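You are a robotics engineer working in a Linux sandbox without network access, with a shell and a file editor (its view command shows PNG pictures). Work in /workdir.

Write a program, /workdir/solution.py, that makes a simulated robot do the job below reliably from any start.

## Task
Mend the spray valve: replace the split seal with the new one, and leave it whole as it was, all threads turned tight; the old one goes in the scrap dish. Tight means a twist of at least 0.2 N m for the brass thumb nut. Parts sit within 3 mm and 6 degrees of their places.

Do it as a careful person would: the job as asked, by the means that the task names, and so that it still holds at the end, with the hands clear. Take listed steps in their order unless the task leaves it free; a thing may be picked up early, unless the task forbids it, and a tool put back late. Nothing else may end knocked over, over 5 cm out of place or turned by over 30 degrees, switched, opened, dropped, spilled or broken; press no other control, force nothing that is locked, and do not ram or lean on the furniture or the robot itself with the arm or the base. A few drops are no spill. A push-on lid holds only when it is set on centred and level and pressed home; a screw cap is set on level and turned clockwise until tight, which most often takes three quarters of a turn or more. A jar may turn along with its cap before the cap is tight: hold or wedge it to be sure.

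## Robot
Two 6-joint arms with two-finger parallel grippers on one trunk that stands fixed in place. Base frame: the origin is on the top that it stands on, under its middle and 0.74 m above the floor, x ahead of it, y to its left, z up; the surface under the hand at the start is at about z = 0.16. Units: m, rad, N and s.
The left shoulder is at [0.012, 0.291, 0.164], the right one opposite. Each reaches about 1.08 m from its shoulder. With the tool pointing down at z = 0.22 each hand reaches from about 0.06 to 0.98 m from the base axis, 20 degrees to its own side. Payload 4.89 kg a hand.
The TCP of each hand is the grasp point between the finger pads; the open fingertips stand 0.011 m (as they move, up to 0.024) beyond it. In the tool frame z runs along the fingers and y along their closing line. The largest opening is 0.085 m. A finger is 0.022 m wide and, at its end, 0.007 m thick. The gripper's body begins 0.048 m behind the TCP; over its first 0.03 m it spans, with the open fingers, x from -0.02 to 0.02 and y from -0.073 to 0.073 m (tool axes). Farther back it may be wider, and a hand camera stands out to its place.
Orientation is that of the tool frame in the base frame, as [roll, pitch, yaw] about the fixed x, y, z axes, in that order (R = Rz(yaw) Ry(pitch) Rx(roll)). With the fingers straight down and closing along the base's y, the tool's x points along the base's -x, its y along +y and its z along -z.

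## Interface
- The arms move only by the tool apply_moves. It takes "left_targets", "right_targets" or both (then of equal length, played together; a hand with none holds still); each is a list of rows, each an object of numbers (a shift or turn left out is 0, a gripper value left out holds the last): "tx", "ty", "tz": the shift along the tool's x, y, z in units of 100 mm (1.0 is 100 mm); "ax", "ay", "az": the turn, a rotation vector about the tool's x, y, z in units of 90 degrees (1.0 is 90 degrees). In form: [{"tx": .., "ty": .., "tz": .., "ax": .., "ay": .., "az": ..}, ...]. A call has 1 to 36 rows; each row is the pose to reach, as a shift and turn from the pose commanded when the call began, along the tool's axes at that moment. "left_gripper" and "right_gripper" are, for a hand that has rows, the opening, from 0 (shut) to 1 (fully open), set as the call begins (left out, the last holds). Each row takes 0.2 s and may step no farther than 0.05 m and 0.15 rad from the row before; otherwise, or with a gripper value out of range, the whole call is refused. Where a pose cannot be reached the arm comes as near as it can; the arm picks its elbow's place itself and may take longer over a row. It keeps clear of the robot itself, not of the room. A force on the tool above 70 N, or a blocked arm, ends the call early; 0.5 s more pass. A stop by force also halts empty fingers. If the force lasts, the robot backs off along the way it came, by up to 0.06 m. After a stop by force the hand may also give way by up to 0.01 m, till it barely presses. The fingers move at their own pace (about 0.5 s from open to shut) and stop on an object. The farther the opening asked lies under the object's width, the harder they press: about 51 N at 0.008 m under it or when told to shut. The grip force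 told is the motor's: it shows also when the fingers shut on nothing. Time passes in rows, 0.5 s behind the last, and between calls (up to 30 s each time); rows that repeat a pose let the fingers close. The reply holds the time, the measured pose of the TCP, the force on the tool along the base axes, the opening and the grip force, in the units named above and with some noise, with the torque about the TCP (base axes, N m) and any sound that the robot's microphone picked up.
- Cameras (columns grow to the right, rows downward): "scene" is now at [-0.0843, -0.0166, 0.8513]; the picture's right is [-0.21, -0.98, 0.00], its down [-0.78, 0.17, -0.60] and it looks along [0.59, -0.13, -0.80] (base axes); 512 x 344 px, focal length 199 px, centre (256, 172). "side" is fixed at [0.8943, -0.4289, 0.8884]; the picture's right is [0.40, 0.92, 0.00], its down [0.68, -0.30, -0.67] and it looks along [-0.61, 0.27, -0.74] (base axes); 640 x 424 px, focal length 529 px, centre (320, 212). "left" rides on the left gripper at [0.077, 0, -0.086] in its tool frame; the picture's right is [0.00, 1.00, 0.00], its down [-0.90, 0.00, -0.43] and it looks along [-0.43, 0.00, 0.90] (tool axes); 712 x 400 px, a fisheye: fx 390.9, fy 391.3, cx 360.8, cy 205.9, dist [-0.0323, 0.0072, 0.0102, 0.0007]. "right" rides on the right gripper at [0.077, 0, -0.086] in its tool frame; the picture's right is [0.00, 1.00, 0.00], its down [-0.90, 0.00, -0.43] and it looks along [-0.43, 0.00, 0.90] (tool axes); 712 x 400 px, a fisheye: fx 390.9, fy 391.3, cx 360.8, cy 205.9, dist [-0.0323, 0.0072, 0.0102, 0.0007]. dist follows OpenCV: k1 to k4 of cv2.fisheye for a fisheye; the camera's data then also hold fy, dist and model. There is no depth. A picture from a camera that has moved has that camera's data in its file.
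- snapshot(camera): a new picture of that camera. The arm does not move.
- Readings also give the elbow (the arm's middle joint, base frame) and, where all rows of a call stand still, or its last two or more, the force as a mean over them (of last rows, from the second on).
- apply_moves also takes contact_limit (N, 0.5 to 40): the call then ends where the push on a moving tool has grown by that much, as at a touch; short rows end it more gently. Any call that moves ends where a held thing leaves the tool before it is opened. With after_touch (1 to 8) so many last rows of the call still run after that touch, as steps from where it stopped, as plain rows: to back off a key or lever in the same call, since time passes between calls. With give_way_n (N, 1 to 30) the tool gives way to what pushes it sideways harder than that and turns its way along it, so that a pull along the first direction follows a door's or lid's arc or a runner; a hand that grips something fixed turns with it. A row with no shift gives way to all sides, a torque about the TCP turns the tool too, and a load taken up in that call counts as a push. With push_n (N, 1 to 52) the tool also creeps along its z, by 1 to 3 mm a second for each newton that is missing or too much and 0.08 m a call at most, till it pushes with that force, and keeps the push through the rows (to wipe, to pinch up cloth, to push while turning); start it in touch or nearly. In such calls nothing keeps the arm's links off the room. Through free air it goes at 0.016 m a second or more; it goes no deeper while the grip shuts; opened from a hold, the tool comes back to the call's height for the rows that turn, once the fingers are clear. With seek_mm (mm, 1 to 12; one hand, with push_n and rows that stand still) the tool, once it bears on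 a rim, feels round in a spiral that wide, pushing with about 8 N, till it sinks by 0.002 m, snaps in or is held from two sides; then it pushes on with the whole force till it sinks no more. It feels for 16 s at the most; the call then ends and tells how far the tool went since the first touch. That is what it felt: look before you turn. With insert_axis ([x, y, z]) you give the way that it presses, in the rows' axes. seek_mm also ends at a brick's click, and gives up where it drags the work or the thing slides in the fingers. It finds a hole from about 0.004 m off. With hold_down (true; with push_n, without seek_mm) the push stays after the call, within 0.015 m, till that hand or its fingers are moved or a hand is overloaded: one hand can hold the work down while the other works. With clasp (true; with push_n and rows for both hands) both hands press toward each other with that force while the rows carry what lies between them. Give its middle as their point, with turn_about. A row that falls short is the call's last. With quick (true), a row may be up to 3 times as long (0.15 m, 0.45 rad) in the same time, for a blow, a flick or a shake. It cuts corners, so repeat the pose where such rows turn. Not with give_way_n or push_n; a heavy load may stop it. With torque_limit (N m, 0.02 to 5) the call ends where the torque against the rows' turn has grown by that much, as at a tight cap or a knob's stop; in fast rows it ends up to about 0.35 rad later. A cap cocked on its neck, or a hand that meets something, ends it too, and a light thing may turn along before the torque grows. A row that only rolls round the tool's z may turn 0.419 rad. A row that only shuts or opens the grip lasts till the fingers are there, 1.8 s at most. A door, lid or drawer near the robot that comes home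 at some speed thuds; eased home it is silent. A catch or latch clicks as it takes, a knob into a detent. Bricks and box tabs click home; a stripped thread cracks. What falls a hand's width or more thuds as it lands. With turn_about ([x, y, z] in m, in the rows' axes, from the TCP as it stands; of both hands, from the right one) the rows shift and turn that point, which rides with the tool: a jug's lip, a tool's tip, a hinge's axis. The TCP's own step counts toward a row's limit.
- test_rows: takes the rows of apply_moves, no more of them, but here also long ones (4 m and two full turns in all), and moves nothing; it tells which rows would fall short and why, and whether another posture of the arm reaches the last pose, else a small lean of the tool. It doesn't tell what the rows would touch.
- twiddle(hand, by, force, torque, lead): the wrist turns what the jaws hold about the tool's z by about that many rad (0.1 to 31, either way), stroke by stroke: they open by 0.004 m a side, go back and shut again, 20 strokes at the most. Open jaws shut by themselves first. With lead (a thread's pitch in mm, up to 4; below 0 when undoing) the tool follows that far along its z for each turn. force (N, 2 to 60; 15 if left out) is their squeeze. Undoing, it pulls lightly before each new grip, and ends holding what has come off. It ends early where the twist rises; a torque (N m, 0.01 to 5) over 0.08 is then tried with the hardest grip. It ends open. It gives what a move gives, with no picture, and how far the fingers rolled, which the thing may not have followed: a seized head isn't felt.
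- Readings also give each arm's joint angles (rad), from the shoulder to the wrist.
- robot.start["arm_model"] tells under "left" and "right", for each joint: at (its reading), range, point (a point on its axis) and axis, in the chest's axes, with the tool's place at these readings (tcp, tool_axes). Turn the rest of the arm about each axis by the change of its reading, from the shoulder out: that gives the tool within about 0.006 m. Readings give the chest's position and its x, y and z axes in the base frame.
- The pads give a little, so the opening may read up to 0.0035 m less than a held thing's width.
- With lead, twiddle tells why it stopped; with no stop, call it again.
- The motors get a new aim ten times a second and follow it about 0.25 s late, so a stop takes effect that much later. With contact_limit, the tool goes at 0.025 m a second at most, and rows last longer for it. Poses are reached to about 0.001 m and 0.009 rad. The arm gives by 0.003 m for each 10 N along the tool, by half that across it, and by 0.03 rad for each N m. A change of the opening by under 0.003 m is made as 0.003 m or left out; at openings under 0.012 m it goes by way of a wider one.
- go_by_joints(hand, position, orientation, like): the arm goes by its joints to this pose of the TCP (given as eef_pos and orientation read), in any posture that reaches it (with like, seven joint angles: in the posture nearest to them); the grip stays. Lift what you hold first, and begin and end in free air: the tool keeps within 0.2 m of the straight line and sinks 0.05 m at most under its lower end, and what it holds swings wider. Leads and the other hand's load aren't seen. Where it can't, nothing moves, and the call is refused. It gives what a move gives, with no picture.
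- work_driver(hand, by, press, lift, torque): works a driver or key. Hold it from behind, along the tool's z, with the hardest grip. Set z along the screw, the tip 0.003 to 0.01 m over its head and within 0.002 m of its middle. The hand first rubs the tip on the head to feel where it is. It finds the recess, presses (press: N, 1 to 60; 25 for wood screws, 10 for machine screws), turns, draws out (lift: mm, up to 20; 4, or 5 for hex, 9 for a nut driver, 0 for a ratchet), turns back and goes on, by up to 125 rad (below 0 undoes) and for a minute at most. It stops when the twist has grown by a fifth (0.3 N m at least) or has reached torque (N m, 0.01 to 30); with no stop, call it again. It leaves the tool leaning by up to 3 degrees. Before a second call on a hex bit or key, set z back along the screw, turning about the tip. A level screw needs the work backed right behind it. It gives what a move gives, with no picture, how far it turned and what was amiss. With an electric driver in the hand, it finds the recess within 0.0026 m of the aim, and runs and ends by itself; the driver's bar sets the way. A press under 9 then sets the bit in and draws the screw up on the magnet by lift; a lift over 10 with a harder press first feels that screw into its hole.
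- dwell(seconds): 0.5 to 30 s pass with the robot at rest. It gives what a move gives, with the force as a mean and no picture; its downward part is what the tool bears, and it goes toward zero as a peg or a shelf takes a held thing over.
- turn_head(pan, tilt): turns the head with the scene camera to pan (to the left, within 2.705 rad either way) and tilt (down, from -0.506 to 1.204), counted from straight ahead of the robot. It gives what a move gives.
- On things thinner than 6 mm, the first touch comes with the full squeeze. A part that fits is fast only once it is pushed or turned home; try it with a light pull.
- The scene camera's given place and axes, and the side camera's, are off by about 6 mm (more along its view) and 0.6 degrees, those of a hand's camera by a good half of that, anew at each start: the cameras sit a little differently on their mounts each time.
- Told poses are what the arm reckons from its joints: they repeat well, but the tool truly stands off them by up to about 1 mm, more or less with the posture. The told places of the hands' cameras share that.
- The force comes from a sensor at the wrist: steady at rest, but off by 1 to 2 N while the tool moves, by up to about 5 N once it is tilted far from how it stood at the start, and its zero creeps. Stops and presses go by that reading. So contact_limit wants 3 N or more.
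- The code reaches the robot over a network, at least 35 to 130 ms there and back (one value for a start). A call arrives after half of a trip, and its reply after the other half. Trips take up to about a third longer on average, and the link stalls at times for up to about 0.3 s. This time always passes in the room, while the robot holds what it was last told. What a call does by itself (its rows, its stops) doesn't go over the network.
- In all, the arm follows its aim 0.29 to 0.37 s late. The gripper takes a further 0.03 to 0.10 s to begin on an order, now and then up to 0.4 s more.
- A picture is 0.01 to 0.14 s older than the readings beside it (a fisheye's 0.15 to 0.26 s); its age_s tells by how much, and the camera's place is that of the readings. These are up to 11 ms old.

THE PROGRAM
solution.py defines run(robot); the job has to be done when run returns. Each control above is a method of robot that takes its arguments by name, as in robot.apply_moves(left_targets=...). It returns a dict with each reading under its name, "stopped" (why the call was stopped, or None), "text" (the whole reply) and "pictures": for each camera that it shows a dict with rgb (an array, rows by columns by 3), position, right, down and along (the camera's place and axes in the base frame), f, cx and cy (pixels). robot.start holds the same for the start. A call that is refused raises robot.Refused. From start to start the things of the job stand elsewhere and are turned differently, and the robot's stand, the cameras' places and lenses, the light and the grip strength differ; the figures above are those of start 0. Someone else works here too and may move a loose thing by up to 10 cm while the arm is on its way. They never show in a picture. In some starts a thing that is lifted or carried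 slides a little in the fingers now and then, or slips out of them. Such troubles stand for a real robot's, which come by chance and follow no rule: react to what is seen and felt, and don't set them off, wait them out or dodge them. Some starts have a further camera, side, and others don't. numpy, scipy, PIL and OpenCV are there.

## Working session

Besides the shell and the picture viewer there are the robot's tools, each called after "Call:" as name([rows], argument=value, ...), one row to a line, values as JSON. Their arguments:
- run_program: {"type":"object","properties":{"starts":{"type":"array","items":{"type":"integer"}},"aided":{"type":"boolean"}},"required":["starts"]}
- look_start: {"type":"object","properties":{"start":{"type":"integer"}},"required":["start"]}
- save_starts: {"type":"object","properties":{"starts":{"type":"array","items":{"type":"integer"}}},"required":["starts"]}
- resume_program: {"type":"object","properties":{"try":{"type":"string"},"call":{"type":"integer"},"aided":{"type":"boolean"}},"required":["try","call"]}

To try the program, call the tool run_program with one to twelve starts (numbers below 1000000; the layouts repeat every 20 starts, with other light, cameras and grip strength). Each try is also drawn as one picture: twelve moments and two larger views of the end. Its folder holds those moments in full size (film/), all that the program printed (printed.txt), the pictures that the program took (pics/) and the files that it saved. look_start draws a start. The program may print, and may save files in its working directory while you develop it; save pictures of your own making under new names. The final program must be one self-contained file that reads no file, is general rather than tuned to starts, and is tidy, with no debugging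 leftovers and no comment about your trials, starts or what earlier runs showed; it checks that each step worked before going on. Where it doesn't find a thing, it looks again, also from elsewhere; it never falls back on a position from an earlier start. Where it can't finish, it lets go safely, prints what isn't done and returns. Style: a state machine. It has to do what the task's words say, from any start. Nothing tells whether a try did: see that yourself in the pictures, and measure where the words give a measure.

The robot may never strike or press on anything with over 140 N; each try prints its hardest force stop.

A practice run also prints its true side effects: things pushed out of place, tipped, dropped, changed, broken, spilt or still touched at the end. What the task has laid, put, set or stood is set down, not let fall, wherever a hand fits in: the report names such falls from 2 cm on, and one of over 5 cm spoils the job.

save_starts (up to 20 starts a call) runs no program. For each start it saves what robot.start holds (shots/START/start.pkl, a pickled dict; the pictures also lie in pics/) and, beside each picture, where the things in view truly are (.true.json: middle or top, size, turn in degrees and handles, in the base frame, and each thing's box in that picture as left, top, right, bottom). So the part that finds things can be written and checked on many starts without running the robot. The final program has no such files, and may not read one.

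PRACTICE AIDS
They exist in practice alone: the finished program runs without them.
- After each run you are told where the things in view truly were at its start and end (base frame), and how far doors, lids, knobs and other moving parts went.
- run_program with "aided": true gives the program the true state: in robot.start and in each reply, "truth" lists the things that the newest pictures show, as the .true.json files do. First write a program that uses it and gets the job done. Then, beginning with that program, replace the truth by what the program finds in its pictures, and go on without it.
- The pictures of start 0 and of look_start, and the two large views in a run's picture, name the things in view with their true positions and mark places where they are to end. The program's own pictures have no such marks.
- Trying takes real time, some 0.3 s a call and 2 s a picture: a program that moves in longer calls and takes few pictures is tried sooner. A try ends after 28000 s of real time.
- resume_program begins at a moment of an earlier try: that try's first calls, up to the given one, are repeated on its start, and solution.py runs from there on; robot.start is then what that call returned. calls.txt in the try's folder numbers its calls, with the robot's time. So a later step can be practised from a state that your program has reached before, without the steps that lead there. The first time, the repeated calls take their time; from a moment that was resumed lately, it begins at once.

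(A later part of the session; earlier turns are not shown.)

```bash
cd /workdir; ls runs/014_start0 | head; head -150 runs/014_start0/log.txt | cut -c1-200
```

```text
calls.txt
film
film.png
log.pkl
log.txt
pics
printed.txt
solution.py
0.0  == stow thumb nut call 0
3.0  == survey thumb nut call 4
17.4 survey (thumb nut): the pose is out of reach
17.4  == recover thumb nut call 10
20.0  == stow thumb nut call 12
22.4  == survey thumb nut call 15
55.2    calib [266.0 -114.0 100.5] True [-2.4 0.9 5.1 8.4 -0.2 -0.8 0.3 0.8]
55.2    handle -105 true -106.0
55.2  == find thumb nut call 42
65.2    track True [270.9 -115.4 100.5]
65.2  == unscrew thumb nut call 48
67.2       51 [270.9 -115.4 138.0] F[-0.1, 0.0, 1.0] T0.01 w0.0408 g0.0 q1.283  
143.8       86 [270.7 -115.8 144.9] F[0.0, 0.1, -0.8] T-0.01 w0.0247 g51.2 q2.704  
148.2  == lay thumb nut call 87
148.2    park [230.0 50.0 6.0] -0.00
151.7       89 [229.2 49.8 24.0] F[0.0, -0.1, 0.9] T0.0 w0.0245 g50.0 q0.81 30 (left hand): the force on the to 
161.7  == find thumb nut call 91
166.8    examine [229.6 49.5 9.0] -> [235.5 51.1 -14.7] t0 mark 0.27 true [230.0 50.0 6.0] t0 pic 97
193.4    examine [230.0 48.0 5.0] -> [229.1 49.5 8.1] t5 mark 0.74 true [230.0 50.0 6.0] t0 pic 119
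193.4  == find spray face call 119
199.2    track True [271.0 -115.5 100.5]
199.2  == grasp spray face call 125
199.2    plan [271.0 -115.5 116.5] [ 0.  0. -0.]
201.7       128 [270.0 -115.9 116.6] F[0.0, 0.3, 0.2] T0.0 w0.0691 g0.0 q0.96  
206.7       132 [269.6 -115.7 151.5] F[0.5, 0.1, -0.4] T-0.03 w0.0504 g19.5 q0.96  
209.9  == lay spray face call 133
209.9    park [350.0 -250.0 10.5] -0.00
211.5       135 [347.1 -250.9 34.4] F[0.2, -0.4, 0.8] T0.01 w0.0504 g19.8 q0.979 28 (left hand): the force on the to 
221.2  == find spray face call 137
226.3    examine [348.1 -250.5 18.1] -> [348.1 -251.4 17.7] t0 mark 0.90 true [348.0 -251.0 18.0] t0 pic 143
226.3  == find diffuser call 143
232.1    track True [270.7 -115.7 103.5]
232.1  == grasp diffuser call 149
232.1    plan [270.7 -115.7 123.7] [ 0.  0. -0.]
234.5       152 [271.0 -115.7 123.7] F[0.2, -0.1, 0.2] T0.03 w0.0557 g0.0 q0.96  
239.4       156 [271.0 -115.8 158.7] F[0.2, -0.2, -0.9] T-0.02 w0.0377 g20.0 q0.96  
242.6  == lay diffuser call 157
242.6    park [190.0 -190.0 4.5] -0.00
243.9       159 [190.8 -189.8 24.4] F[0.0, 0.4, 0.9] T0.04 w0.0372 g18.5 q1.141 30 (left hand): the force on the to 
254.1  == find diffuser call 161
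259.1    examine [190.5 -189.9 4.1] -> [189.7 -190.2 5.1] t2 mark 0.95 true [190.0 -190.0 5.0] t0 pic 167
259.1  == find split seal call 167
265.1    track True [270.9 -115.7 96.8]
265.1  == grasp split seal call 173
265.1    plan [270.9 -115.7 115.7] [ 0.  0. -0.]
267.5       176 [270.7 -114.7 114.9] F[-0.1, 0.0, 0.0] T0.02 w0.0516 g0.2 q0.96  
273.1       180 [270.7 -114.4 150.3] F[0.0, -0.4, -0.5] T-0.02 w0.024 g6.0 q0.962  
276.1  == lay split seal call 181
278.4    dish [325.1 146.1 0.0] true [0.326, 0.146, 0.013]
279.4       185 [324.4 148.0 52.7] F[0.2, -0.1, 0.0] T0.01 w0.024 g5.9 q0.44  
287.3       186 [324.6 147.8 30.4] F[0.3, -0.4, -0.1] T0.01 w0.024 g6.0 q0.44 7 (left hand): the force on the too 
292.0  == find split seal call 188
297.1    examine [324.9 146.8 9.7] -> [324.1 147.6 9.2] t1 mark 0.85 true [324.0 148.0 9.0] t0 pic 194
297.1  == find new seal call 194
304.1    examine [270.0 -272.0 12.5] -> [269.2 -272.4 13.7] t3 mark 0.90 true [270.0 -272.0 13.0] t0 pic 200
304.1  == grasp new seal call 200
304.1    plan [269.2 -272.4 34.6] [ 0.  0. -0.]
306.6       203 [268.7 -272.3 36.3] F[0.2, 0.1, 0.8] T0.0 w0.0516 g0.1 q1.096  
315.0       207 [268.4 -271.7 71.6] F[0.2, 0.0, -0.3] T-0.01 w0.0293 g1.9 q1.096  
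318.6  == fit new seal call 208
320.5    track True [270.5 -115.9 96.8]
320.5    stud [270.5 -115.9 96.8] pic 210
320.5    held [-0.9 -0.5 23.6] slant 0.0 w0.0293 g2.9
322.7       213 [269.1 -115.0 118.6] F[-0.1, 0.0, 1.0] T0.01 w0.0336 g21.3 q0.967 9 (left hand): the force on the too 
327.4  == find new seal call 215
332.6    examine [270.0 -115.5 95.0] -> [270.2 -115.4 94.8] t1 mark 0.55 true [271.0 -115.0 95.0] t0 pic 221
360.2    examine [270.0 -116.0 93.0] -> [270.6 -115.3 93.9] t2 mark 0.53 true [271.0 -115.0 95.0] t0 pic 243
365.8    examine [268.0 -140.0 61.0] -> [281.2 -120.2 77.6] t79 mark 0.17 true [271.0 -115.0 95.0] t0 pic 248
371.6    examine [268.0 -92.0 69.0] -> [270.2 -115.3 94.8] t1 mark 0.58 true [271.0 -115.0 95.0] t0 pic 253
377.4    examine [260.0 -166.0 29.0] -> [240.0 -186.0 9.0] t0 mark 0.00 true [271.0 -115.0 95.0] t0 pic 258
377.4  == find diffuser call 258
383.6    examine [189.7 -190.2 5.1] -> [190.0 -189.9 4.1] t2 mark 0.94 true [190.0 -190.0 5.0] t0 pic 264
383.6  == grasp diffuser call 264
383.6    plan [190.0 -189.9 24.3] [ 0.  0. -0.]
387.1       267 [189.7 -189.9 24.0] F[0.4, -0.3, 0.7] T0.01 w0.0559 g0.0 q1.14  
396.0       271 [189.2 -189.4 59.8] F[-0.1, -0.2, -0.3] T-0.01 w0.0372 g19.2 q1.14  
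399.6  == fit diffuser call 272
401.2    track True [270.8 -115.7 96.8]
401.2    stud [270.8 -115.7 96.8] pic 274
401.2    held [-0.5 -0.3 20.1] slant 0.0 w0.0372 g19.3
403.5       277 [270.4 -115.5 123.4] F[0.2, 0.1, 0.7] T0.01 w0.0372 g19.9 q0.956 7 (left hand): the force on the too 
408.4  == find diffuser call 279
413.5    examine [270.9 -115.8 103.3] -> [270.6 -115.8 103.4] t1 mark 0.81 true [271.0 -115.0 104.0] t0 pic 285
413.5  == find spray face call 285
419.4    examine [348.1 -251.4 17.7] -> [348.0 -251.5 17.7] t0 mark 0.89 true [348.0 -251.0 18.0] t0 pic 291
419.4  == grasp spray face call 291
419.4    plan [348.0 -251.5 33.7] [ 0.  0. -0.]
421.9       294 [347.3 -250.9 33.2] F[0.6, 0.2, 0.2] T0.01 w0.0696 g0.1 q0.984  
430.4       298 [347.5 -250.8 67.9] F[-0.3, 0.5, -0.2] T0.0 w0.0504 g18.9 q0.983  
434.0  == fit spray face call 299
435.7    track True [270.6 -116.0 103.5]
435.7    stud [270.7 -115.9 114.2] pic 301
435.7    held [-0.8 -0.0 15.1] slant 0.0 w0.0504 g19.2
438.0       304 [269.7 -115.7 115.8] F[0.4, -0.4, 1.5] T0.02 w0.0504 g19.2 q0.965 8 (left hand): the force on the too 
443.1  == find spray face call 306
448.1    examine [270.5 -115.7 100.7] -> [270.6 -115.7 100.8] t0 mark 0.75 true [271.0 -115.0 101.0] t0 pic 312
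448.1  == find thumb nut call 312
454.2    examine [229.1 49.5 8.1] -> [230.0 48.4 6.0] t8 mark 0.37 true [230.0 50.0 6.0] t0 pic 318
479.8    examine [228.0 48.0 5.0] -> [229.4 49.5 8.1] t4 mark 0.68 true [230.0 50.0 6.0] t0 pic 340
479.8  == grasp thumb nut call 340
479.8    plan [229.4 49.5 28.3] [ 0.  0. -0.]
483.2       343 [229.2 49.9 28.4] F[0.1, 0.1, 0.3] T0.03 w0.0408 g0.0 q0.808  
492.0       347 [229.3 50.1 63.7] F[-0.1, 0.0, -0.8] T-0.02 w0.0247 g51.1 q0.808  
495.6  == fit thumb nut call 348
497.5    track True [270.6 -115.6 100.5]
497.5    stud [270.3 -115.4 114.2] pic 350
497.5    held [0.1 -0.1 21.7] slant 0.0 w0.0247 g50.8
499.7       353 [270.3 -115.4 145.4] F[-0.2, 0.4, 0.3] T0.04 w0.0247 g50.5 q0.963 3 (left hand): the force on the too 
503.1  == find thumb nut call 355
508.1    examine [270.2 -115.5 123.7] -> [271.7 -115.9 123.6] t31 mark 0.40 true [271.0 -115.0 123.0] t0 pic 361
534.9    examine [270.0 -116.0 125.0] -> [271.2 -115.0 125.0] t30 mark 0.40 true [271.0 -115.0 123.0] t0 pic 383
540.3    examine [270.0 -136.0 101.0] -> [270.2 -115.5 123.3] t2 mark 0.51 true [271.0 -115.0 123.0] t0 pic 388
545.6    examine [268.0 -100.0 109.0] -> [270.5 -115.3 123.3] t2 mark 0.43 true [271.0 -115.0 123.0] t0 pic 393
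551.3    examine [310.0 -6.0 13.0] -> [311.1 12.5 17.8] t85 mark 0.22 true [271.0 -115.0 123.0] t0 pic 398
551.3  == screw thumb nut call 398
554.9       401 [269.9 -115.0 137.3] F[-0.1, -0.2, 0.0] T0.02 w0.0408 g0.1 q0.637  
562.0       407 [270.7 -115.2 137.0] F[3.4, -1.0, -0.1] T0.04 w0.0252 g51.4 q-2.704  
571.2       411 [270.5 -115.1 137.2] F[0.6, 1.2, 0.2] T0.01 w0.0259 g50.8 q-2.704  
580.4       415 [270.5 -115.3 136.9] F[0.2, 0.3, 0.4] T0.02 w0.0247 g51.1 q-2.705  
589.6       419 [270.4 -115.3 136.8] F[0.5, 0.9, 0.0] T0.03 w0.0259 g50.4 q-2.709  
598.7       423 [270.5 -115.3 137.3] F[0.1, 0.5, 0.3] T0.05 w0.0247 g50.5 q-2.707  
607.9       427 [270.5 -115.3 137.1] F[-0.1, 0.2, 0.1] T0.07 w0.0257 g50.4 q-2.705  
617.1       431 [270.4 -115.2 137.4] F[0.3, 0.0, 0.0] T-0.12 w0.0247 g50.8 q-2.656 14 (left hand): the torque grew by  
626.5       435 [270.4 -115.2 136.9] F[-0.3, 0.4, -0.3] T-0.19 w0.0259 g50.8 q2.274 5 (left hand): the torque grew by t 
629.2 twist -0.19 N m
632.9       439 [270.3 -115.3 136.9] F[0.1, 0.0, 0.1] T-0.32 w0.0247 g50.5 q2.475 4 (left hand): the torque grew by t 
634.3 twist -0.36 N m
637.9       443 [270.2 -115.2 136.7] F[0.1, -0.6, -0.1] T-0.17 w0.0247 g50.6 q2.464 4 (left hand): the torque grew by t 
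639.5 twist -0.16 N m
642.4       447 [270.3 -115.3 137.7] F[0.4, -0.3, 0.2] T-0.19 w0.0247 g51.0 q2.468 3 (left hand): the torque grew by t 
643.9 twist -0.19 N m
643.9 screw (thumb nut): the nut does not get tight
643.9  == recover thumb nut call 447
645.9  == find thumb nut call 449
651.4    examine [270.2 -115.5 123.3] -> [269.7 -115.4 119.9] t32 mark 0.38 true [270.0 -115.0 117.0] t0 pic 455
677.5    examine [270.0 -116.0 117.0] -> [271.6 -114.9 117.0] t29 mark 0.38 true [270.0 -115.0 117.0] t0 pic 477
682.7    examine [268.0 -136.0 93.0] -> [271.0 -114.6 117.7] t27 mark 0.41 true [270.0 -115.0 117.0] t0 pic 482
688.0    examine [268.0 -100.0 101.0] -> [270.9 -114.7 118.3] t26 mark 0.35 true [270.0 -115.0 117.0] t0 pic 487
693.8    examine [310.0 -6.0 13.0] -> [310.7 12.3 20.1] t84 mark 0.19 true [270.0 -115.0 117.0] t0 pic 492
693.8  == unscrew thumb nut call 492
697.5       495 [270.4 -115.8 137.1] F[0.0, 0.2, 0.5] T0.02 w0.0408 g0.2 q0.653  
700.4 unscrew (thumb nut): it has been moved
700.4  == recover thumb nut call 497
702.5  == find thumb nut call 499
707.2    examine [271.0 -114.6 117.7] -> [271.1 -114.9 117.9] t27 mark 0.38 true [270.0 -115.0 117.0] t0 pic 505
734.1    examine [270.0 -116.0 117.0] -> [271.9 -114.8 116.7] t30 mark 0.40 true [270.0 -115.0 117.0] t0 pic 527
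739.4    examine [268.0 -100.0 101.0] -> [271.5 -114.8 117.0] t27 mark 0.41 true [270.0 -115.0 117.0] t0 pic 532
744.7    examine [268.0 -132.0 101.0] -> [270.9 -114.9 117.9] t27 mark 0.40 true [270.0 -115.0 117.0] t0 pic 537
750.2    examine [266.0 -84.0 85.0] -> [275.2 -110.1 103.7] t70 mark 0.17 true [270.0 -115.0 117.0] t0 pic 542
750.2  == unscrew thumb nut call 542
```

```bash
cd /workdir; ls runs; grep -n -i "torque" runs/013_start8/printed.txt | tail -20 | cut -c1-330; sed -n '425,450p' runs/014_start0/calls.txt | cut -c1-260
```

```text
002_start0
003_start0
004_start0
005_start0
006_start0
007_start0
008_start0
009_start0
010_start0
011_start0
012_start1
012_start4
013_start15
013_start29
013_start36
013_start8
014_start0
014_start15
014_start8
425 606.8 s apply_moves
426 607.9 s apply_moves
427 611.4 s apply_moves
428 612.5 s apply_moves
429 616.0 s apply_moves
430 617.1 s apply_moves
431 620.8 s apply_moves
432 621.9 s apply_moves
433 625.4 s apply_moves
434 626.5 s apply_moves
435 629.2 s apply_moves
436 630.7 s apply_moves
437 631.8 s apply_moves
438 632.9 s apply_moves
439 634.3 s apply_moves
440 635.8 s apply_moves
441 636.8 s apply_moves
442 637.9 s apply_moves
443 639.5 s apply_moves
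444 640.4 s apply_moves
445 641.3 s apply_moves
446 642.4 s apply_moves
447 643.9 s apply_moves
448 644.8 s apply_moves
449 645.9 s apply_moves
450 646.8 s apply_moves
```

```bash
cd /workdir; grep -n "def screw" -A45 body_collect.py | head -90; tail -30 runs/013_start8/printed.txt | cut -c1-250
```

```text
     over_new seal new seal [0.127, -0.129, 0.126] y-91.0 t0
fit new seal t=195.4 eef=[0.1267,-0.1294,0.1154] con=[0.4,0.1,0.0] wri=[-0.02,0.01,0.02] gri=0.0348 gri=27.6 q6=1.204 1 (left hand): the force on the tool changed by as much as w gap 0.0004
     fitted_new seal new seal [0.127, -0.129, 0.095] y-91.0 t0
     after_seal new seal [0.127, -0.129, 0.095] y-91.0 t0
     high_diffuser diffuser [0.302, -0.341, 0.013] y-142.0 t0
grip diffuser t=206.1 eef=[0.3019,-0.3409,0.0335] con=[0.5,1.3,0.5] mea=[0.39,1.0,0.31] wri=[-0.17,0.07,0.01] gri=0.0372 gri=17.2 q6=1.094 
lift t=208.1 eef=[0.3018,-0.3405,0.17] con=[0.4,0.9,-0.2] wri=[-0.12,0.04,0.0] gri=0.0372 gri=16.2 q6=1.094 
     held_diffuser diffuser [0.302, -0.341, 0.149] y-143.0 t0
     valve_before_diffuser clamped spra [0.171, -0.095, 0.059] y-143.0 t0; diffuser [0.204, -0.128, 0.149] y-143.0 t0; spray valve  [0.464, -0.15, 0.133] y-89.0 t0
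     over_diffuser diffuser [0.128, -0.128, 0.126] y-143.0 t0
fit diffuser t=214.6 eef=[0.1269,-0.1283,0.1245] con=[0.6,0.4,0.5] wri=[-0.05,0.04,0.02] gri=0.0372 gri=16.7 q6=1.204 1 (left hand): the force on the tool changed by as much as w gap 0.0005
     fitted_diffuser diffuser [0.128, -0.128, 0.104] y-143.0 t0
     after_diffuser diffuser [0.128, -0.128, 0.104] y-143.0 t0
     high_spray face spray face [0.305, -0.256, 0.018] y-142.0 t0
grip spray face t=226.3 eef=[0.305,-0.2565,0.036] con=[-0.7,1.0,0.6] mea=[-0.54,1.03,0.85] wri=[-0.15,-0.11,0.02] gri=0.0517 gri=28.9 q6=1.035 
lift t=228.3 eef=[0.3045,-0.256,0.1697] con=[0.5,1.0,-1.5] wri=[-0.12,0.06,0.0] gri=0.0517 gri=29.3 q6=1.035 
     held_spray face spray face [0.304, -0.256, 0.152] y-142.0 t0
     valve_before_spray face clamped spra [0.171, -0.095, 0.059] y-143.0 t0; spray face [0.203, -0.129, 0.152] y-142.0 t0; spray valve  [0.464, -0.15, 0.133] y-89.0 t0
     over_spray face spray face [0.126, -0.129, 0.132] y-142.0 t0
fit spray face t=234.7 eef=[0.127,-0.1296,0.1182] con=[-0.3,-0.2,0.0] wri=[0.02,-0.08,0.01] gri=0.0517 gri=29.2 q6=1.204 1 (left hand): the force on the tool changed by as much as w gap -0.0
     fitted_spray face spray face [0.127, -0.129, 0.101] y-142.0 t0
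     after_face spray face [0.127, -0.129, 0.101] y-142.0 t0
     high_brass thumb nut brass thumb  [0.201, -0.253, 0.014] y22.0 t0
grip brass thumb nut t=245.9 eef=[0.2011,-0.2523,0.035] con=[-0.3,1.2,-0.2] mea=[-0.48,1.05,-0.09] wri=[-0.14,-0.06,0.01] gri=0.0249 gri=21.2 q6=0.267 
lift t=247.9 eef=[0.2007,-0.252,0.1706] con=[-0.2,0.6,-0.4] wri=[-0.07,-0.05,0.01] gri=0.0249 gri=21.4 q6=0.267 
     held_brass thumb nut brass thumb  [0.201, -0.252, 0.149] y22.0 t0
     valve_before_brass thumb nut clamped spra [0.171, -0.095, 0.059] y-143.0 t0; brass thumb  [0.204, -0.128, 0.149] y74.0 t0; spray valve  [0.464, -0.15, 0.133] y-89.0 t0
     over_brass thumb nut brass thumb  [0.128, -0.128, 0.127] y73.0 t0
fit brass thumb nut t=253.8 eef=[0.1269,-0.1283,0.1449] con=[0.2,0.8,-1.0] wri=[-0.09,0.03,0.01] gri=0.0249 gri=25.0 q6=1.204 1 (left hand): the force on the tool changed by as much as w gap 0.0015
     fitted_brass thumb nut brass thumb  [0.127, -0.128, 0.125] y72.0 t0
```

```bash
cd /workdir; grep -l -i "the torque grew" runs/*/printed.txt; for r in 010_start0 011_start0; do echo == $r; tail -32 runs/$r/printed.txt | cut -c1-260; done; grep -n "def run" -A60 runs/011_start0/solution.py | tail -70
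```

```text
runs/010_start0/printed.txt
== 010_start0
6 t=375.8 eef=[0.2707,-0.1154,0.1371] con=[0.3,-0.1,-0.1] mea=[0.23,-0.14,-0.03] wri=[0.06,0.05,0.03] gri=0.0257 gri=51.1 q6=1.691 
7 t=377.1 eef=[0.2707,-0.1154,0.1371] con=[0.1,0.1,0.3] mea=[0.06,-0.02,0.38] wri=[0.03,0.01,0.05] gri=0.0257 gri=50.9 q6=1.651 
8 t=378.4 eef=[0.2707,-0.1154,0.1371] con=[0.1,-0.1,0.1] mea=[0.05,0.0,0.22] wri=[0.06,0.06,0.06] gri=0.0257 gri=50.2 q6=1.607 
     a clamped spra [0.286, -0.062, 0.059] y-106.0 t0; spray face [0.271, -0.116, 0.101] y-109.0 t0; brass thumb  [0.271, -0.115, 0.117] y134.0 t0; spray valve  [0.519, -0.076, 0.133] y-90.0 t0
9 t=379.8 eef=[0.2707,-0.1155,0.137] con=[0.1,-0.2,0.6] mea=[0.14,0.16,0.35] wri=[0.06,0.05,0.05] gri=0.0257 gri=50.3 q6=1.569 
10 t=381.0 eef=[0.2708,-0.1155,0.137] con=[0.1,-0.2,0.5] mea=[0.2,-0.31,0.61] wri=[0.08,0.04,0.03] gri=0.0257 gri=50.8 q6=1.527 
11 t=382.3 eef=[0.2708,-0.1154,0.137] con=[0.8,-0.9,0.3] mea=[0.47,-0.3,0.5] wri=[0.2,0.14,0.03] gri=0.0257 gri=49.8 q6=1.485 
     a clamped spra [0.286, -0.062, 0.059] y-106.0 t0; spray face [0.271, -0.116, 0.101] y-111.0 t0; brass thumb  [0.271, -0.115, 0.117] y130.0 t0; spray valve  [0.519, -0.076, 0.133] y-90.0 t0
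12 t=383.7 eef=[0.2708,-0.1154,0.137] con=[0.1,0.0,-0.3] mea=[0.22,0.01,-0.07] wri=[0.01,0.0,0.03] gri=0.0252 gri=50.7 q6=1.449 
13 t=385.0 eef=[0.2708,-0.1154,0.137] con=[0.1,0.8,0.0] mea=[0.16,0.47,-0.07] wri=[-0.05,0.0,-0.01] gri=0.0252 gri=50.5 q6=1.403 
14 t=386.3 eef=[0.2708,-0.1154,0.137] con=[0.1,0.3,0.1] mea=[0.23,0.33,0.31] wri=[-0.01,0.02,0.05] gri=0.0247 gri=51.2 q6=1.367 
     a clamped spra [0.286, -0.062, 0.059] y-106.0 t0; spray face [0.271, -0.116, 0.101] y-111.0 t0; brass thumb  [0.271, -0.115, 0.117] y129.0 t0; spray valve  [0.519, -0.076, 0.133] y-90.0 t0
15 t=387.7 eef=[0.2708,-0.1154,0.137] con=[0.1,0.3,0.1] mea=[0.28,0.1,0.16] wri=[-0.01,0.03,0.04] gri=0.0247 gri=50.7 q6=1.328 
16 t=389.0 eef=[0.2708,-0.1153,0.137] con=[0.0,0.3,0.3] mea=[0.16,0.26,0.15] wri=[-0.01,0.03,0.04] gri=0.0247 gri=50.7 q6=1.286 
17 t=390.3 eef=[0.2708,-0.1153,0.137] con=[0.2,-0.5,0.1] mea=[0.12,-0.28,0.25] wri=[0.1,0.03,0.06] gri=0.0247 gri=50.4 q6=1.248 
     a clamped spra [0.286, -0.062, 0.059] y-106.0 t0; spray face [0.271, -0.116, 0.101] y-113.0 t0; brass thumb  [0.271, -0.115, 0.117] y123.0 t0; spray valve  [0.519, -0.076, 0.133] y-90.0 t0
18 t=391.7 eef=[0.2708,-0.1153,0.137] con=[-0.2,-0.3,-0.2] mea=[-0.2,-0.18,-0.16] wri=[0.05,-0.04,0.02] gri=0.0247 gri=50.6 q6=1.208 
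19 t=393.0 eef=[0.2708,-0.1153,0.1369] con=[0.1,-0.2,0.0] mea=[0.19,-0.3,-0.15] wri=[0.06,0.02,0.06] gri=0.0247 gri=50.8 q6=1.169 
20 t=394.3 eef=[0.2708,-0.1153,0.1369] con=[0.0,-0.5,0.4] mea=[-0.06,-0.05,0.34] wri=[0.03,-0.02,0.04] gri=0.0247 gri=50.5 q6=1.129 
     a clamped spra [0.286, -0.062, 0.059] y-106.0 t0; spray face [0.271, -0.116, 0.101] y-114.0 t0; brass thumb  [0.271, -0.115, 0.117] y116.0 t0; spray valve  [0.519, -0.076, 0.133] y-90.0 t0
21 t=395.7 eef=[0.2708,-0.1153,0.1369] con=[0.3,-0.1,0.4] mea=[0.12,0.07,0.29] wri=[0.06,0.06,0.04] gri=0.0247 gri=51.2 q6=1.089 
22 t=397.0 eef=[0.2708,-0.1153,0.1369] con=[0.2,0.3,1.0] mea=[0.35,-0.23,0.37] wri=[0.01,0.09,0.07] gri=0.0247 gri=50.7 q6=1.051 
23 t=398.3 eef=[0.2708,-0.1153,0.1369] con=[0.3,0.0,-0.2] mea=[0.4,-0.01,0.05] wri=[0.01,0.04,0.04] gri=0.0247 gri=50.8 q6=1.009 
     a clamped spra [0.286, -0.062, 0.059] y-106.0 t0; spray face [0.271, -0.116, 0.101] y-116.0 t0; brass thumb  [0.271, -0.115, 0.117] y110.0 t0; spray valve  [0.519, -0.076, 0.133] y-90.0 t0
24 t=399.7 eef=[0.2708,-0.1153,0.1369] con=[0.4,0.0,0.0] mea=[0.34,-0.09,0.06] wri=[0.03,0.03,0.08] gri=0.0247 gri=50.9 q6=0.969 
25 t=401.0 eef=[0.2708,-0.1153,0.1369] con=[-0.1,0.2,0.1] mea=[0.04,0.2,0.24] wri=[-0.02,0.0,0.07] gri=0.0247 gri=50.4 q6=0.932 
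26 t=402.2 eef=[0.2708,-0.1153,0.1369] con=[0.1,0.2,0.0] mea=[0.03,0.11,0.17] wri=[-0.03,0.03,0.06] gri=0.0247 gri=50.4 q6=0.888 
     a clamped spra [0.286, -0.062, 0.059] y-106.0 t0; spray face [0.271, -0.116, 0.101] y-118.0 t0; brass thumb  [0.271, -0.115, 0.117] y103.0 t0; spray valve  [0.519, -0.076, 0.133] y-90.0 t0
27 t=403.6 eef=[0.2708,-0.1153,0.1368] con=[0.3,-0.1,0.3] mea=[0.12,-0.07,0.21] wri=[0.03,0.07,0.09] gri=0.0247 gri=50.8 q6=0.848 
28 t=404.9 eef=[0.2708,-0.1153,0.1368] con=[0.1,0.1,0.1] mea=[-0.02,0.04,0.09] wri=[0.02,0.03,0.09] gri=0.0247 gri=50.7 q6=0.81 
29 t=406.2 eef=[0.2708,-0.1153,0.1368] con=[0.2,-0.1,0.1] mea=[0.03,-0.19,0.15] wri=[0.05,0.04,0.09] gri=0.0247 gri=50.9 q6=0.77 
     a clamped spra [0.286, -0.062, 0.059] y-106.0 t0; spray face [0.271, -0.116, 0.1] y-120.0 t0; brass thumb  [0.271, -0.115, 0.117] y96.0 t0; spray valve  [0.519, -0.076, 0.133] y-90.0 t0
== 011_start0
13 t=355.6 eef=[0.2711,-0.1156,0.1361] con=[0.7,0.0,0.1] wri=[0.09,0.13,0.43] gri=0.0252 gri=50.7 q6=-0.185 
14 t=356.7 eef=[0.2711,-0.1157,0.1361] con=[-0.2,-0.1,-0.1] wri=[-0.05,0.21,0.32] gri=0.0257 gri=51.3 q6=-0.286 
     a clamped spra [0.286, -0.062, 0.059] y-106.0 t0; spray face [0.271, -0.116, 0.1] y-119.0 t0; brass thumb  [0.271, -0.115, 0.117] y48.0 t0; spray valve  [0.519, -0.076, 0.133] y-90.0 t0
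15 t=357.9 eef=[0.2711,-0.1157,0.136] con=[-0.7,-0.1,0.3] wri=[0.05,-0.14,0.19] gri=0.0259 gri=51.2 q6=-0.391 
16 t=359.0 eef=[0.271,-0.1157,0.136] con=[-0.2,-0.2,0.1] wri=[0.02,0.19,0.16] gri=0.0259 gri=50.6 q6=-0.489 
17 t=360.1 eef=[0.271,-0.1157,0.136] con=[-0.6,0.0,0.1] wri=[-0.04,0.04,0.03] gri=0.0257 gri=51.4 q6=-0.593 
     a clamped spra [0.286, -0.062, 0.059] y-106.0 t0; spray face [0.271, -0.116, 0.1] y-120.0 t0; brass thumb  [0.271, -0.115, 0.117] y46.0 t0; spray valve  [0.519, -0.076, 0.133] y-90.0 t0
18 t=362.1 eef=[0.271,-0.1156,0.1361] con=[0.6,0.8,0.1] wri=[-0.01,0.16,-0.02] gri=0.0247 gri=50.2 q6=-0.696 
19 t=363.2 eef=[0.2709,-0.1156,0.1361] con=[-0.3,-0.3,0.3] wri=[0.05,0.02,0.34] gri=0.0247 gri=50.9 q6=-0.784 
20 t=364.3 eef=[0.2709,-0.1156,0.1362] con=[-0.2,-0.4,0.4] wri=[-0.07,-0.01,0.45] gri=0.0252 gri=50.6 q6=-0.883 
     a clamped spra [0.286, -0.062, 0.059] y-106.0 t0; spray face [0.271, -0.116, 0.1] y-121.0 t0; brass thumb  [0.271, -0.115, 0.117] y45.0 t0; spray valve  [0.519, -0.076, 0.133] y-90.0 t0
21 t=365.5 eef=[0.2709,-0.1155,0.1363] con=[0.1,0.1,0.1] wri=[0.08,0.1,0.31] gri=0.0257 gri=51.0 q6=-0.988 
22 t=366.6 eef=[0.2709,-0.1155,0.1364] con=[-0.5,0.6,0.0] wri=[0.04,-0.01,0.24] gri=0.0259 gri=50.8 q6=-1.091 
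23 t=367.7 eef=[0.2709,-0.1155,0.1365] con=[-0.1,-0.3,-0.1] wri=[-0.04,-0.08,0.17] gri=0.0259 gri=50.7 q6=-1.19 
     a clamped spra [0.286, -0.062, 0.059] y-106.0 t0; spray face [0.271, -0.116, 0.1] y-123.0 t0; brass thumb  [0.271, -0.115, 0.117] y43.0 t0; spray valve  [0.519, -0.076, 0.133] y-90.0 t0
24 t=368.9 eef=[0.2709,-0.1155,0.1366] con=[0.7,0.0,0.6] wri=[-0.09,0.03,0.06] gri=0.0257 gri=51.5 q6=-1.299 
25 t=370.0 eef=[0.2709,-0.1154,0.1367] con=[-0.2,0.1,0.1] wri=[0.02,0.01,0.09] gri=0.0247 gri=50.7 q6=-1.395 
26 t=371.1 eef=[0.271,-0.1154,0.1368] con=[0.7,-0.6,-0.1] wri=[0.0,0.04,0.37] gri=0.0247 gri=50.8 q6=-1.484 
     a clamped spra [0.286, -0.062, 0.059] y-106.0 t0; spray face [0.271, -0.116, 0.1] y-123.0 t0; brass thumb  [0.271, -0.115, 0.117] y42.0 t0; spray valve  [0.519, -0.076, 0.133] y-90.0 t0
27 t=372.3 eef=[0.2711,-0.1153,0.1369] con=[0.7,-1.3,0.4] wri=[0.17,0.08,0.37] gri=0.0257 gri=50.7 q6=-1.585 
28 t=373.5 eef=[0.2711,-0.1151,0.1371] con=[-1.2,1.4,0.3] wri=[-0.16,-0.07,0.35] gri=0.0257 gri=50.5 q6=-1.689 
29 t=374.7 eef=[0.2712,-0.1151,0.1371] con=[0.8,-1.3,-0.3] wri=[0.24,0.11,0.22] gri=0.0259 gri=50.8 q6=-1.789 
     a clamped spra [0.286, -0.062, 0.059] y-106.0 t0; spray face [0.271, -0.116, 0.1] y-126.0 t0; brass thumb  [0.271, -0.115, 0.117] y40.0 t0; spray valve  [0.519, -0.076, 0.133] y-90.0 t0
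30 t=376.1 eef=[0.2712,-0.1151,0.137] con=[0.2,0.5,0.5] wri=[-0.04,0.06,0.15] gri=0.0259 gri=50.5 q6=-1.894 
31 t=377.2 eef=[0.2712,-0.1151,0.137] con=[0.2,-0.2,0.2] wri=[-0.02,-0.01,0.05] gri=0.0257 gri=50.9 q6=-1.995 
32 t=379.1 eef=[0.2713,-0.1151,0.137] con=[-0.3,0.5,1.0] wri=[0.0,0.04,0.11] gri=0.0247 gri=50.5 q6=-2.094 
     a clamped spra [0.286, -0.062, 0.059] y-106.0 t0; spray face [0.271, -0.116, 0.1] y-126.0 t0; brass thumb  [0.271, -0.115, 0.117] y40.0 t0; spray valve  [0.519, -0.076, 0.133] y-90.0 t0
33 t=380.3 eef=[0.2714,-0.1152,0.137] con=[1.1,-1.1,0.7] wri=[0.05,-0.01,0.36] gri=0.0252 gri=50.5 q6=-2.183 
34 t=381.4 eef=[0.2714,-0.1152,0.137] con=[-0.2,0.0,0.5] wri=[-0.05,0.05,0.39] gri=0.0257 gri=50.3 q6=-2.286 
35 t=382.5 eef=[0.2715,-0.1153,0.1369] con=[-0.2,0.3,1.1] wri=[0.03,0.08,0.34] gri=0.0259 gri=51.1 q6=-2.391 
     a clamped spra [0.286, -0.062, 0.059] y-106.0 t0; spray face [0.271, -0.116, 0.1] y-128.0 t0; brass thumb  [0.271, -0.115, 0.117] y37.0 t0; spray valve  [0.519, -0.076, 0.133] y-90.0 t0
     a clamped spra [0.286, -0.062, 0.059] y-106.0 t0; spray face [0.271, -0.116, 0.1] y-128.0 t0; brass thumb  [0.271, -0.115, 0.117] y37.0 t0; spray valve  [0.519, -0.076, 0.133] y-90.0 t0
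105:def run(robot):
106-    L=Arm(robot,'left'); L.lean=np.zeros(3)
107-    q1=L.read('joint angles')[0]; ya,yb=-2.7-q1,2.7-q1
108-    S=('nut','valve','face')
109-    L.move([0.2711,-0.1153,L.pos[2]-0.0005],rest=2)
110-    L.move(L.pos-[0,0,0.0006],ya,rest=2)
111-    for k in range(6):
112-        L.grip(0.034); L.move(yaw=yb); L.grip(0.0)
113-        ok=L.move(L.pos-[0,0,0.00086],ya,torque_limit=0.15); print('stroke',k,short(L))
114-        if not ok: break
115-    L.grip(0.034); L.move(yaw=yb,rest=2); print('zero',short(L)); L.grip(0.0)
116-    L.move(yaw=L.yaw-1.5,rest=2);
117-    for k in range(36):
118-        L.move(L.pos-[0,0,0.000016],yaw=L.yaw-0.1,rest=1); print(k,short(L))
119-        if k%3==2: snap(L,'a',show=S)
120-        if L.read('wrist_torque')[2]>0.9: break
121-    L.grip(0.034); snap(L,'a',show=S)
```

```bash
cd /workdir; head -24 runs/010_start0/printed.txt | cut -c1-400; echo; head -34 runs/011_start0/printed.txt | cut -c1-260
```

```text
t=273.6 eef=[0.2715,-0.1153,0.1429] con=[3.3,-1.3,-0.2] mea=[2.66,-1.26,-0.22] wri=[0.07,0.03,-0.03] gri=0.0259 gri=21.8 q6=0.958 
first t=276.5 eef=[0.2706,-0.1152,0.1423] con=[0.4,0.4,-0.2] mea=[0.15,0.68,-0.2] wri=[0.03,0.06,0.02] gri=0.0259 gri=21.7 q6=-2.693 
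     a clamped spra [0.286, -0.062, 0.059] y-106.0 t0; spray face [0.271, -0.116, 0.101] y-105.0 t0; brass thumb  [0.271, -0.115, 0.122] y-114.0 t0; spray valve  [0.519, -0.076, 0.133] y-90.0 t0
pull t=277.9 eef=[0.2706,-0.1152,0.1423] con=[0.5,-0.3,-3.0] mea=[0.5,-0.26,-2.71] wri=[0.02,0.03,0.0] gri=0.0259 gri=21.7 q6=-2.693 
     a clamped spra [0.286, -0.062, 0.059] y-106.0 t0; spray face [0.271, -0.116, 0.101] y-105.0 t0; brass thumb  [0.271, -0.115, 0.122] y-114.0 t0; spray valve  [0.519, -0.076, 0.133] y-90.0 t0
stroke 0 t=289.5 eef=[0.2711,-0.1152,0.1412] con=[0.5,0.2,0.1] wri=[0.05,0.09,0.04] gri=0.0247 gri=19.8 q6=-2.698 
     a clamped spra [0.286, -0.062, 0.059] y-106.0 t0; spray face [0.271, -0.116, 0.101] y-105.0 t0; brass thumb  [0.271, -0.115, 0.121] y-64.0 t0; spray valve  [0.519, -0.076, 0.133] y-90.0 t0
stroke 1 t=300.2 eef=[0.271,-0.1153,0.1404] con=[0.2,0.5,-0.1] wri=[-0.02,0.04,0.04] gri=0.0259 gri=25.0 q6=-2.693 
     a clamped spra [0.286, -0.062, 0.059] y-106.0 t0; spray face [0.271, -0.116, 0.101] y-105.0 t0; brass thumb  [0.271, -0.115, 0.12] y-13.0 t0; spray valve  [0.519, -0.076, 0.133] y-90.0 t0
stroke 2 t=310.6 eef=[0.2711,-0.1153,0.1393] con=[0.3,0.4,0.1] wri=[0.02,0.06,0.04] gri=0.0247 gri=18.1 q6=-2.697 
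     a clamped spra [0.286, -0.062, 0.059] y-106.0 t0; spray face [0.271, -0.116, 0.101] y-105.0 t0; brass thumb  [0.271, -0.115, 0.12] y41.0 t0; spray valve  [0.519, -0.076, 0.133] y-90.0 t0
stroke 3 t=321.1 eef=[0.2711,-0.1152,0.1388] con=[0.1,0.4,0.4] wri=[-0.04,0.02,0.03] gri=0.0259 gri=24.8 q6=-2.698 
     a clamped spra [0.286, -0.062, 0.059] y-106.0 t0; spray face [0.271, -0.116, 0.101] y-105.0 t0; brass thumb  [0.271, -0.115, 0.119] y92.0 t0; spray valve  [0.519, -0.076, 0.133] y-90.0 t0
stroke 4 t=335.7 eef=[0.271,-0.1154,0.1378] con=[0.3,0.0,0.2] wri=[0.02,0.04,0.02] gri=0.0247 gri=16.7 q6=-2.704 
     a clamped spra [0.286, -0.062, 0.059] y-106.0 t0; spray face [0.271, -0.116, 0.101] y-105.0 t0; brass thumb  [0.271, -0.115, 0.118] y149.0 t0; spray valve  [0.519, -0.076, 0.133] y-90.0 t0
stroke 5 t=353.7 eef=[0.2711,-0.1152,0.1367] con=[0.1,-0.5,0.1] wri=[0.08,0.03,0.04] gri=0.0259 gri=24.7 q6=-2.698 
     a clamped spra [0.286, -0.062, 0.059] y-106.0 t0; spray face [0.271, -0.116, 0.101] y-105.0 t0; brass thumb  [0.271, -0.115, 0.117] y-160.0 t0; spray valve  [0.519, -0.076, 0.133] y-90.0 t0
stroke 6 t=362.9 eef=[0.2707,-0.1154,0.1371] con=[-0.1,-0.2,-0.1] wri=[0.04,-0.01,-0.08] gri=0.0247 gri=17.7 q6=1.794 7 (left hand): the torque grew by the amount asked; the comm
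     a clamped spra [0.286, -0.062, 0.059] y-106.0 t0; spray face [0.271, -0.116, 0.101] y-106.0 t0; brass thumb  [0.271, -0.115, 0.117] y155.0 t0; spray valve  [0.519, -0.076, 0.133] y-90.0 t0
zero t=365.4 eef=[0.2707,-0.1154,0.137] con=[0.2,-0.2,0.2] mea=[0.21,-0.15,0.19] wri=[0.07,0.02,0.02] gri=0.0343 gri=0.0 q6=1.965 
0 t=367.8 eef=[0.2707,-0.1154,0.1371] con=[-0.2,-0.2,0.5] mea=[0.04,-0.21,0.3] wri=[0.06,0.03,0.03] gri=0.0257 gri=50.6 q6=1.93 
1 t=369.1 eef=[0.2707,-0.1154,0.1371] con=[0.0,0.2,0.4] mea=[-0.01,0.14,0.46] wri=[-0.01,0.02,0.04] gri=0.0257 gri=50.8 q6=1.885 
2 t=370.4 eef=[0.2707,-0.1154,0.1371] con=[0.0,0.2,-0.3] mea=[0.1,0.14,-0.13] wri=[-0.01,0.04,0.02] gri=0.0257 gri=51.1 q6=1.85 
     a clamped spra [0.286, -0.062, 0.059] y-106.0 t0; spray face [0.271, -0.116, 0.101] y-107.0 t0; brass thumb  [0.271, -0.115, 0.117] y148.0 t0; spray valve  [0.519, -0.076, 0.133] y-90.0 t0

stroke 0 t=285.7 eef=[0.2708,-0.1152,0.1412] con=[0.6,0.6,-0.2] wri=[-0.02,0.1,0.04] gri=0.0247 gri=50.6 q6=-2.7 
stroke 1 t=294.9 eef=[0.2711,-0.1152,0.1401] con=[0.0,0.1,0.1] wri=[0.06,0.03,0.03] gri=0.0259 gri=50.9 q6=-2.697 
stroke 2 t=304.4 eef=[0.271,-0.1152,0.1391] con=[0.1,0.1,0.1] wri=[0.04,0.01,0.02] gri=0.0247 gri=50.5 q6=-2.702 
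stroke 3 t=313.6 eef=[0.271,-0.1154,0.1383] con=[0.1,0.1,-0.2] wri=[0.08,0.05,0.03] gri=0.0259 gri=51.0 q6=-2.7 
stroke 4 t=322.8 eef=[0.2711,-0.1152,0.1373] con=[0.1,0.6,0.3] wri=[-0.02,0.04,0.02] gri=0.0257 gri=50.6 q6=-2.698 
stroke 5 t=332.0 eef=[0.2712,-0.1152,0.1368] con=[0.2,0.5,-0.1] wri=[-0.01,0.04,0.04] gri=0.0257 gri=51.2 q6=-2.698 
zero t=336.9 eef=[0.2713,-0.1154,0.1364] con=[0.2,0.0,0.1] mea=[0.39,0.08,0.13] wri=[0.02,0.04,0.01] gri=0.0343 gri=0.2 q6=2.704 
0 t=341.0 eef=[0.2709,-0.1154,0.1363] con=[-0.2,0.8,0.5] wri=[-0.1,0.03,0.07] gri=0.0259 gri=51.3 q6=1.108 
1 t=342.1 eef=[0.2709,-0.1154,0.1363] con=[-0.2,-0.4,0.4] wri=[0.12,-0.02,0.09] gri=0.0259 gri=50.5 q6=1.011 
2 t=343.2 eef=[0.271,-0.1154,0.1363] con=[0.4,-0.1,0.1] wri=[0.02,0.03,0.09] gri=0.0257 gri=51.1 q6=0.909 
     a clamped spra [0.286, -0.062, 0.059] y-106.0 t0; spray face [0.271, -0.115, 0.1] y-108.0 t0; brass thumb  [0.271, -0.115, 0.117] y93.0 t0; spray valve  [0.519, -0.076, 0.133] y-90.0 t0
3 t=344.4 eef=[0.271,-0.1154,0.1363] con=[0.5,-0.2,0.0] wri=[0.07,0.03,0.0] gri=0.0252 gri=50.5 q6=0.805 
4 t=345.5 eef=[0.2709,-0.1154,0.1363] con=[0.5,0.4,0.4] wri=[-0.04,0.05,0.1] gri=0.0247 gri=50.8 q6=0.71 
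5 t=346.6 eef=[0.271,-0.1154,0.1363] con=[0.1,0.2,-0.2] wri=[-0.02,-0.03,0.12] gri=0.0247 gri=50.8 q6=0.606 
     a clamped spra [0.286, -0.062, 0.059] y-106.0 t0; spray face [0.271, -0.116, 0.1] y-109.0 t0; brass thumb  [0.271, -0.115, 0.117] y87.0 t0; spray valve  [0.519, -0.076, 0.133] y-90.0 t0
6 t=347.8 eef=[0.271,-0.1154,0.1362] con=[0.4,0.0,0.1] wri=[0.02,0.04,0.14] gri=0.0247 gri=50.7 q6=0.51 
7 t=348.9 eef=[0.271,-0.1154,0.1362] con=[0.4,-0.2,0.7] wri=[0.09,0.02,0.15] gri=0.0247 gri=51.0 q6=0.412 
8 t=350.0 eef=[0.2711,-0.1154,0.1362] con=[0.0,0.4,0.6] wri=[-0.06,0.05,0.28] gri=0.0247 gri=51.4 q6=0.312 
     a clamped spra [0.286, -0.062, 0.059] y-106.0 t0; spray face [0.271, -0.116, 0.1] y-112.0 t0; brass thumb  [0.271, -0.115, 0.117] y71.0 t0; spray valve  [0.519, -0.076, 0.133] y-90.0 t0
9 t=351.2 eef=[0.2711,-0.1155,0.1362] con=[0.5,0.1,0.4] wri=[-0.01,0.07,0.31] gri=0.0247 gri=51.0 q6=0.211 
10 t=352.3 eef=[0.2711,-0.1155,0.1362] con=[-0.2,-0.3,0.3] wri=[0.03,0.01,0.26] gri=0.0247 gri=50.4 q6=0.113 
11 t=353.4 eef=[0.2712,-0.1156,0.1362] con=[-0.4,-0.3,0.1] wri=[0.03,0.01,0.3] gri=0.0247 gri=51.3 q6=0.016 
     a clamped spra [0.286, -0.062, 0.059] y-106.0 t0; spray face [0.271, -0.116, 0.1] y-116.0 t0; brass thumb  [0.271, -0.115, 0.117] y56.0 t0; spray valve  [0.519, -0.076, 0.133] y-90.0 t0
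12 t=354.6 eef=[0.2711,-0.1156,0.1362] con=[-0.3,-0.1,0.3] wri=[-0.03,0.04,0.41] gri=0.0252 gri=51.2 q6=-0.082 
13 t=355.6 eef=[0.2711,-0.1156,0.1361] con=[0.7,0.0,0.1] wri=[0.09,0.13,0.43] gri=0.0252 gri=50.7 q6=-0.185 
14 t=356.7 eef=[0.2711,-0.1157,0.1361] con=[-0.2,-0.1,-0.1] wri=[-0.05,0.21,0.32] gri=0.0257 gri=51.3 q6=-0.286 
     a clamped spra [0.286, -0.062, 0.059] y-106.0 t0; spray face [0.271, -0.116, 0.1] y-119.0 t0; brass thumb  [0.271, -0.115, 0.117] y48.0 t0; spray valve  [0.519, -0.076, 0.133] y-90.0 t0
15 t=357.9 eef=[0.2711,-0.1157,0.136] con=[-0.7,-0.1,0.3] wri=[0.05,-0.14,0.19] gri=0.0259 gri=51.2 q6=-0.391 
16 t=359.0 eef=[0.271,-0.1157,0.136] con=[-0.2,-0.2,0.1] wri=[0.02,0.19,0.16] gri=0.0259 gri=50.6 q6=-0.489 
17 t=360.1 eef=[0.271,-0.1157,0.136] con=[-0.6,0.0,0.1] wri=[-0.04,0.04,0.03] gri=0.0257 gri=51.4 q6=-0.593 
     a clamped spra [0.286, -0.062, 0.059] y-106.0 t0; spray face [0.271, -0.116, 0.1] y-120.0 t0; brass thumb  [0.271, -0.115, 0.117] y46.0 t0; spray valve  [0.519, -0.076, 0.133] y-90.0 t0
18 t=362.1 eef=[0.271,-0.1156,0.1361] con=[0.6,0.8,0.1] wri=[-0.01,0.16,-0.02] gri=0.0247 gri=50.2 q6=-0.696 
19 t=363.2 eef=[0.2709,-0.1156,0.1361] con=[-0.3,-0.3,0.3] wri=[0.05,0.02,0.34] gri=0.0247 gri=50.9 q6=-0.784 
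20 t=364.3 eef=[0.2709,-0.1156,0.1362] con=[-0.2,-0.4,0.4] wri=[-0.07,-0.01,0.45] gri=0.0252 gri=50.6 q6=-0.883 
```

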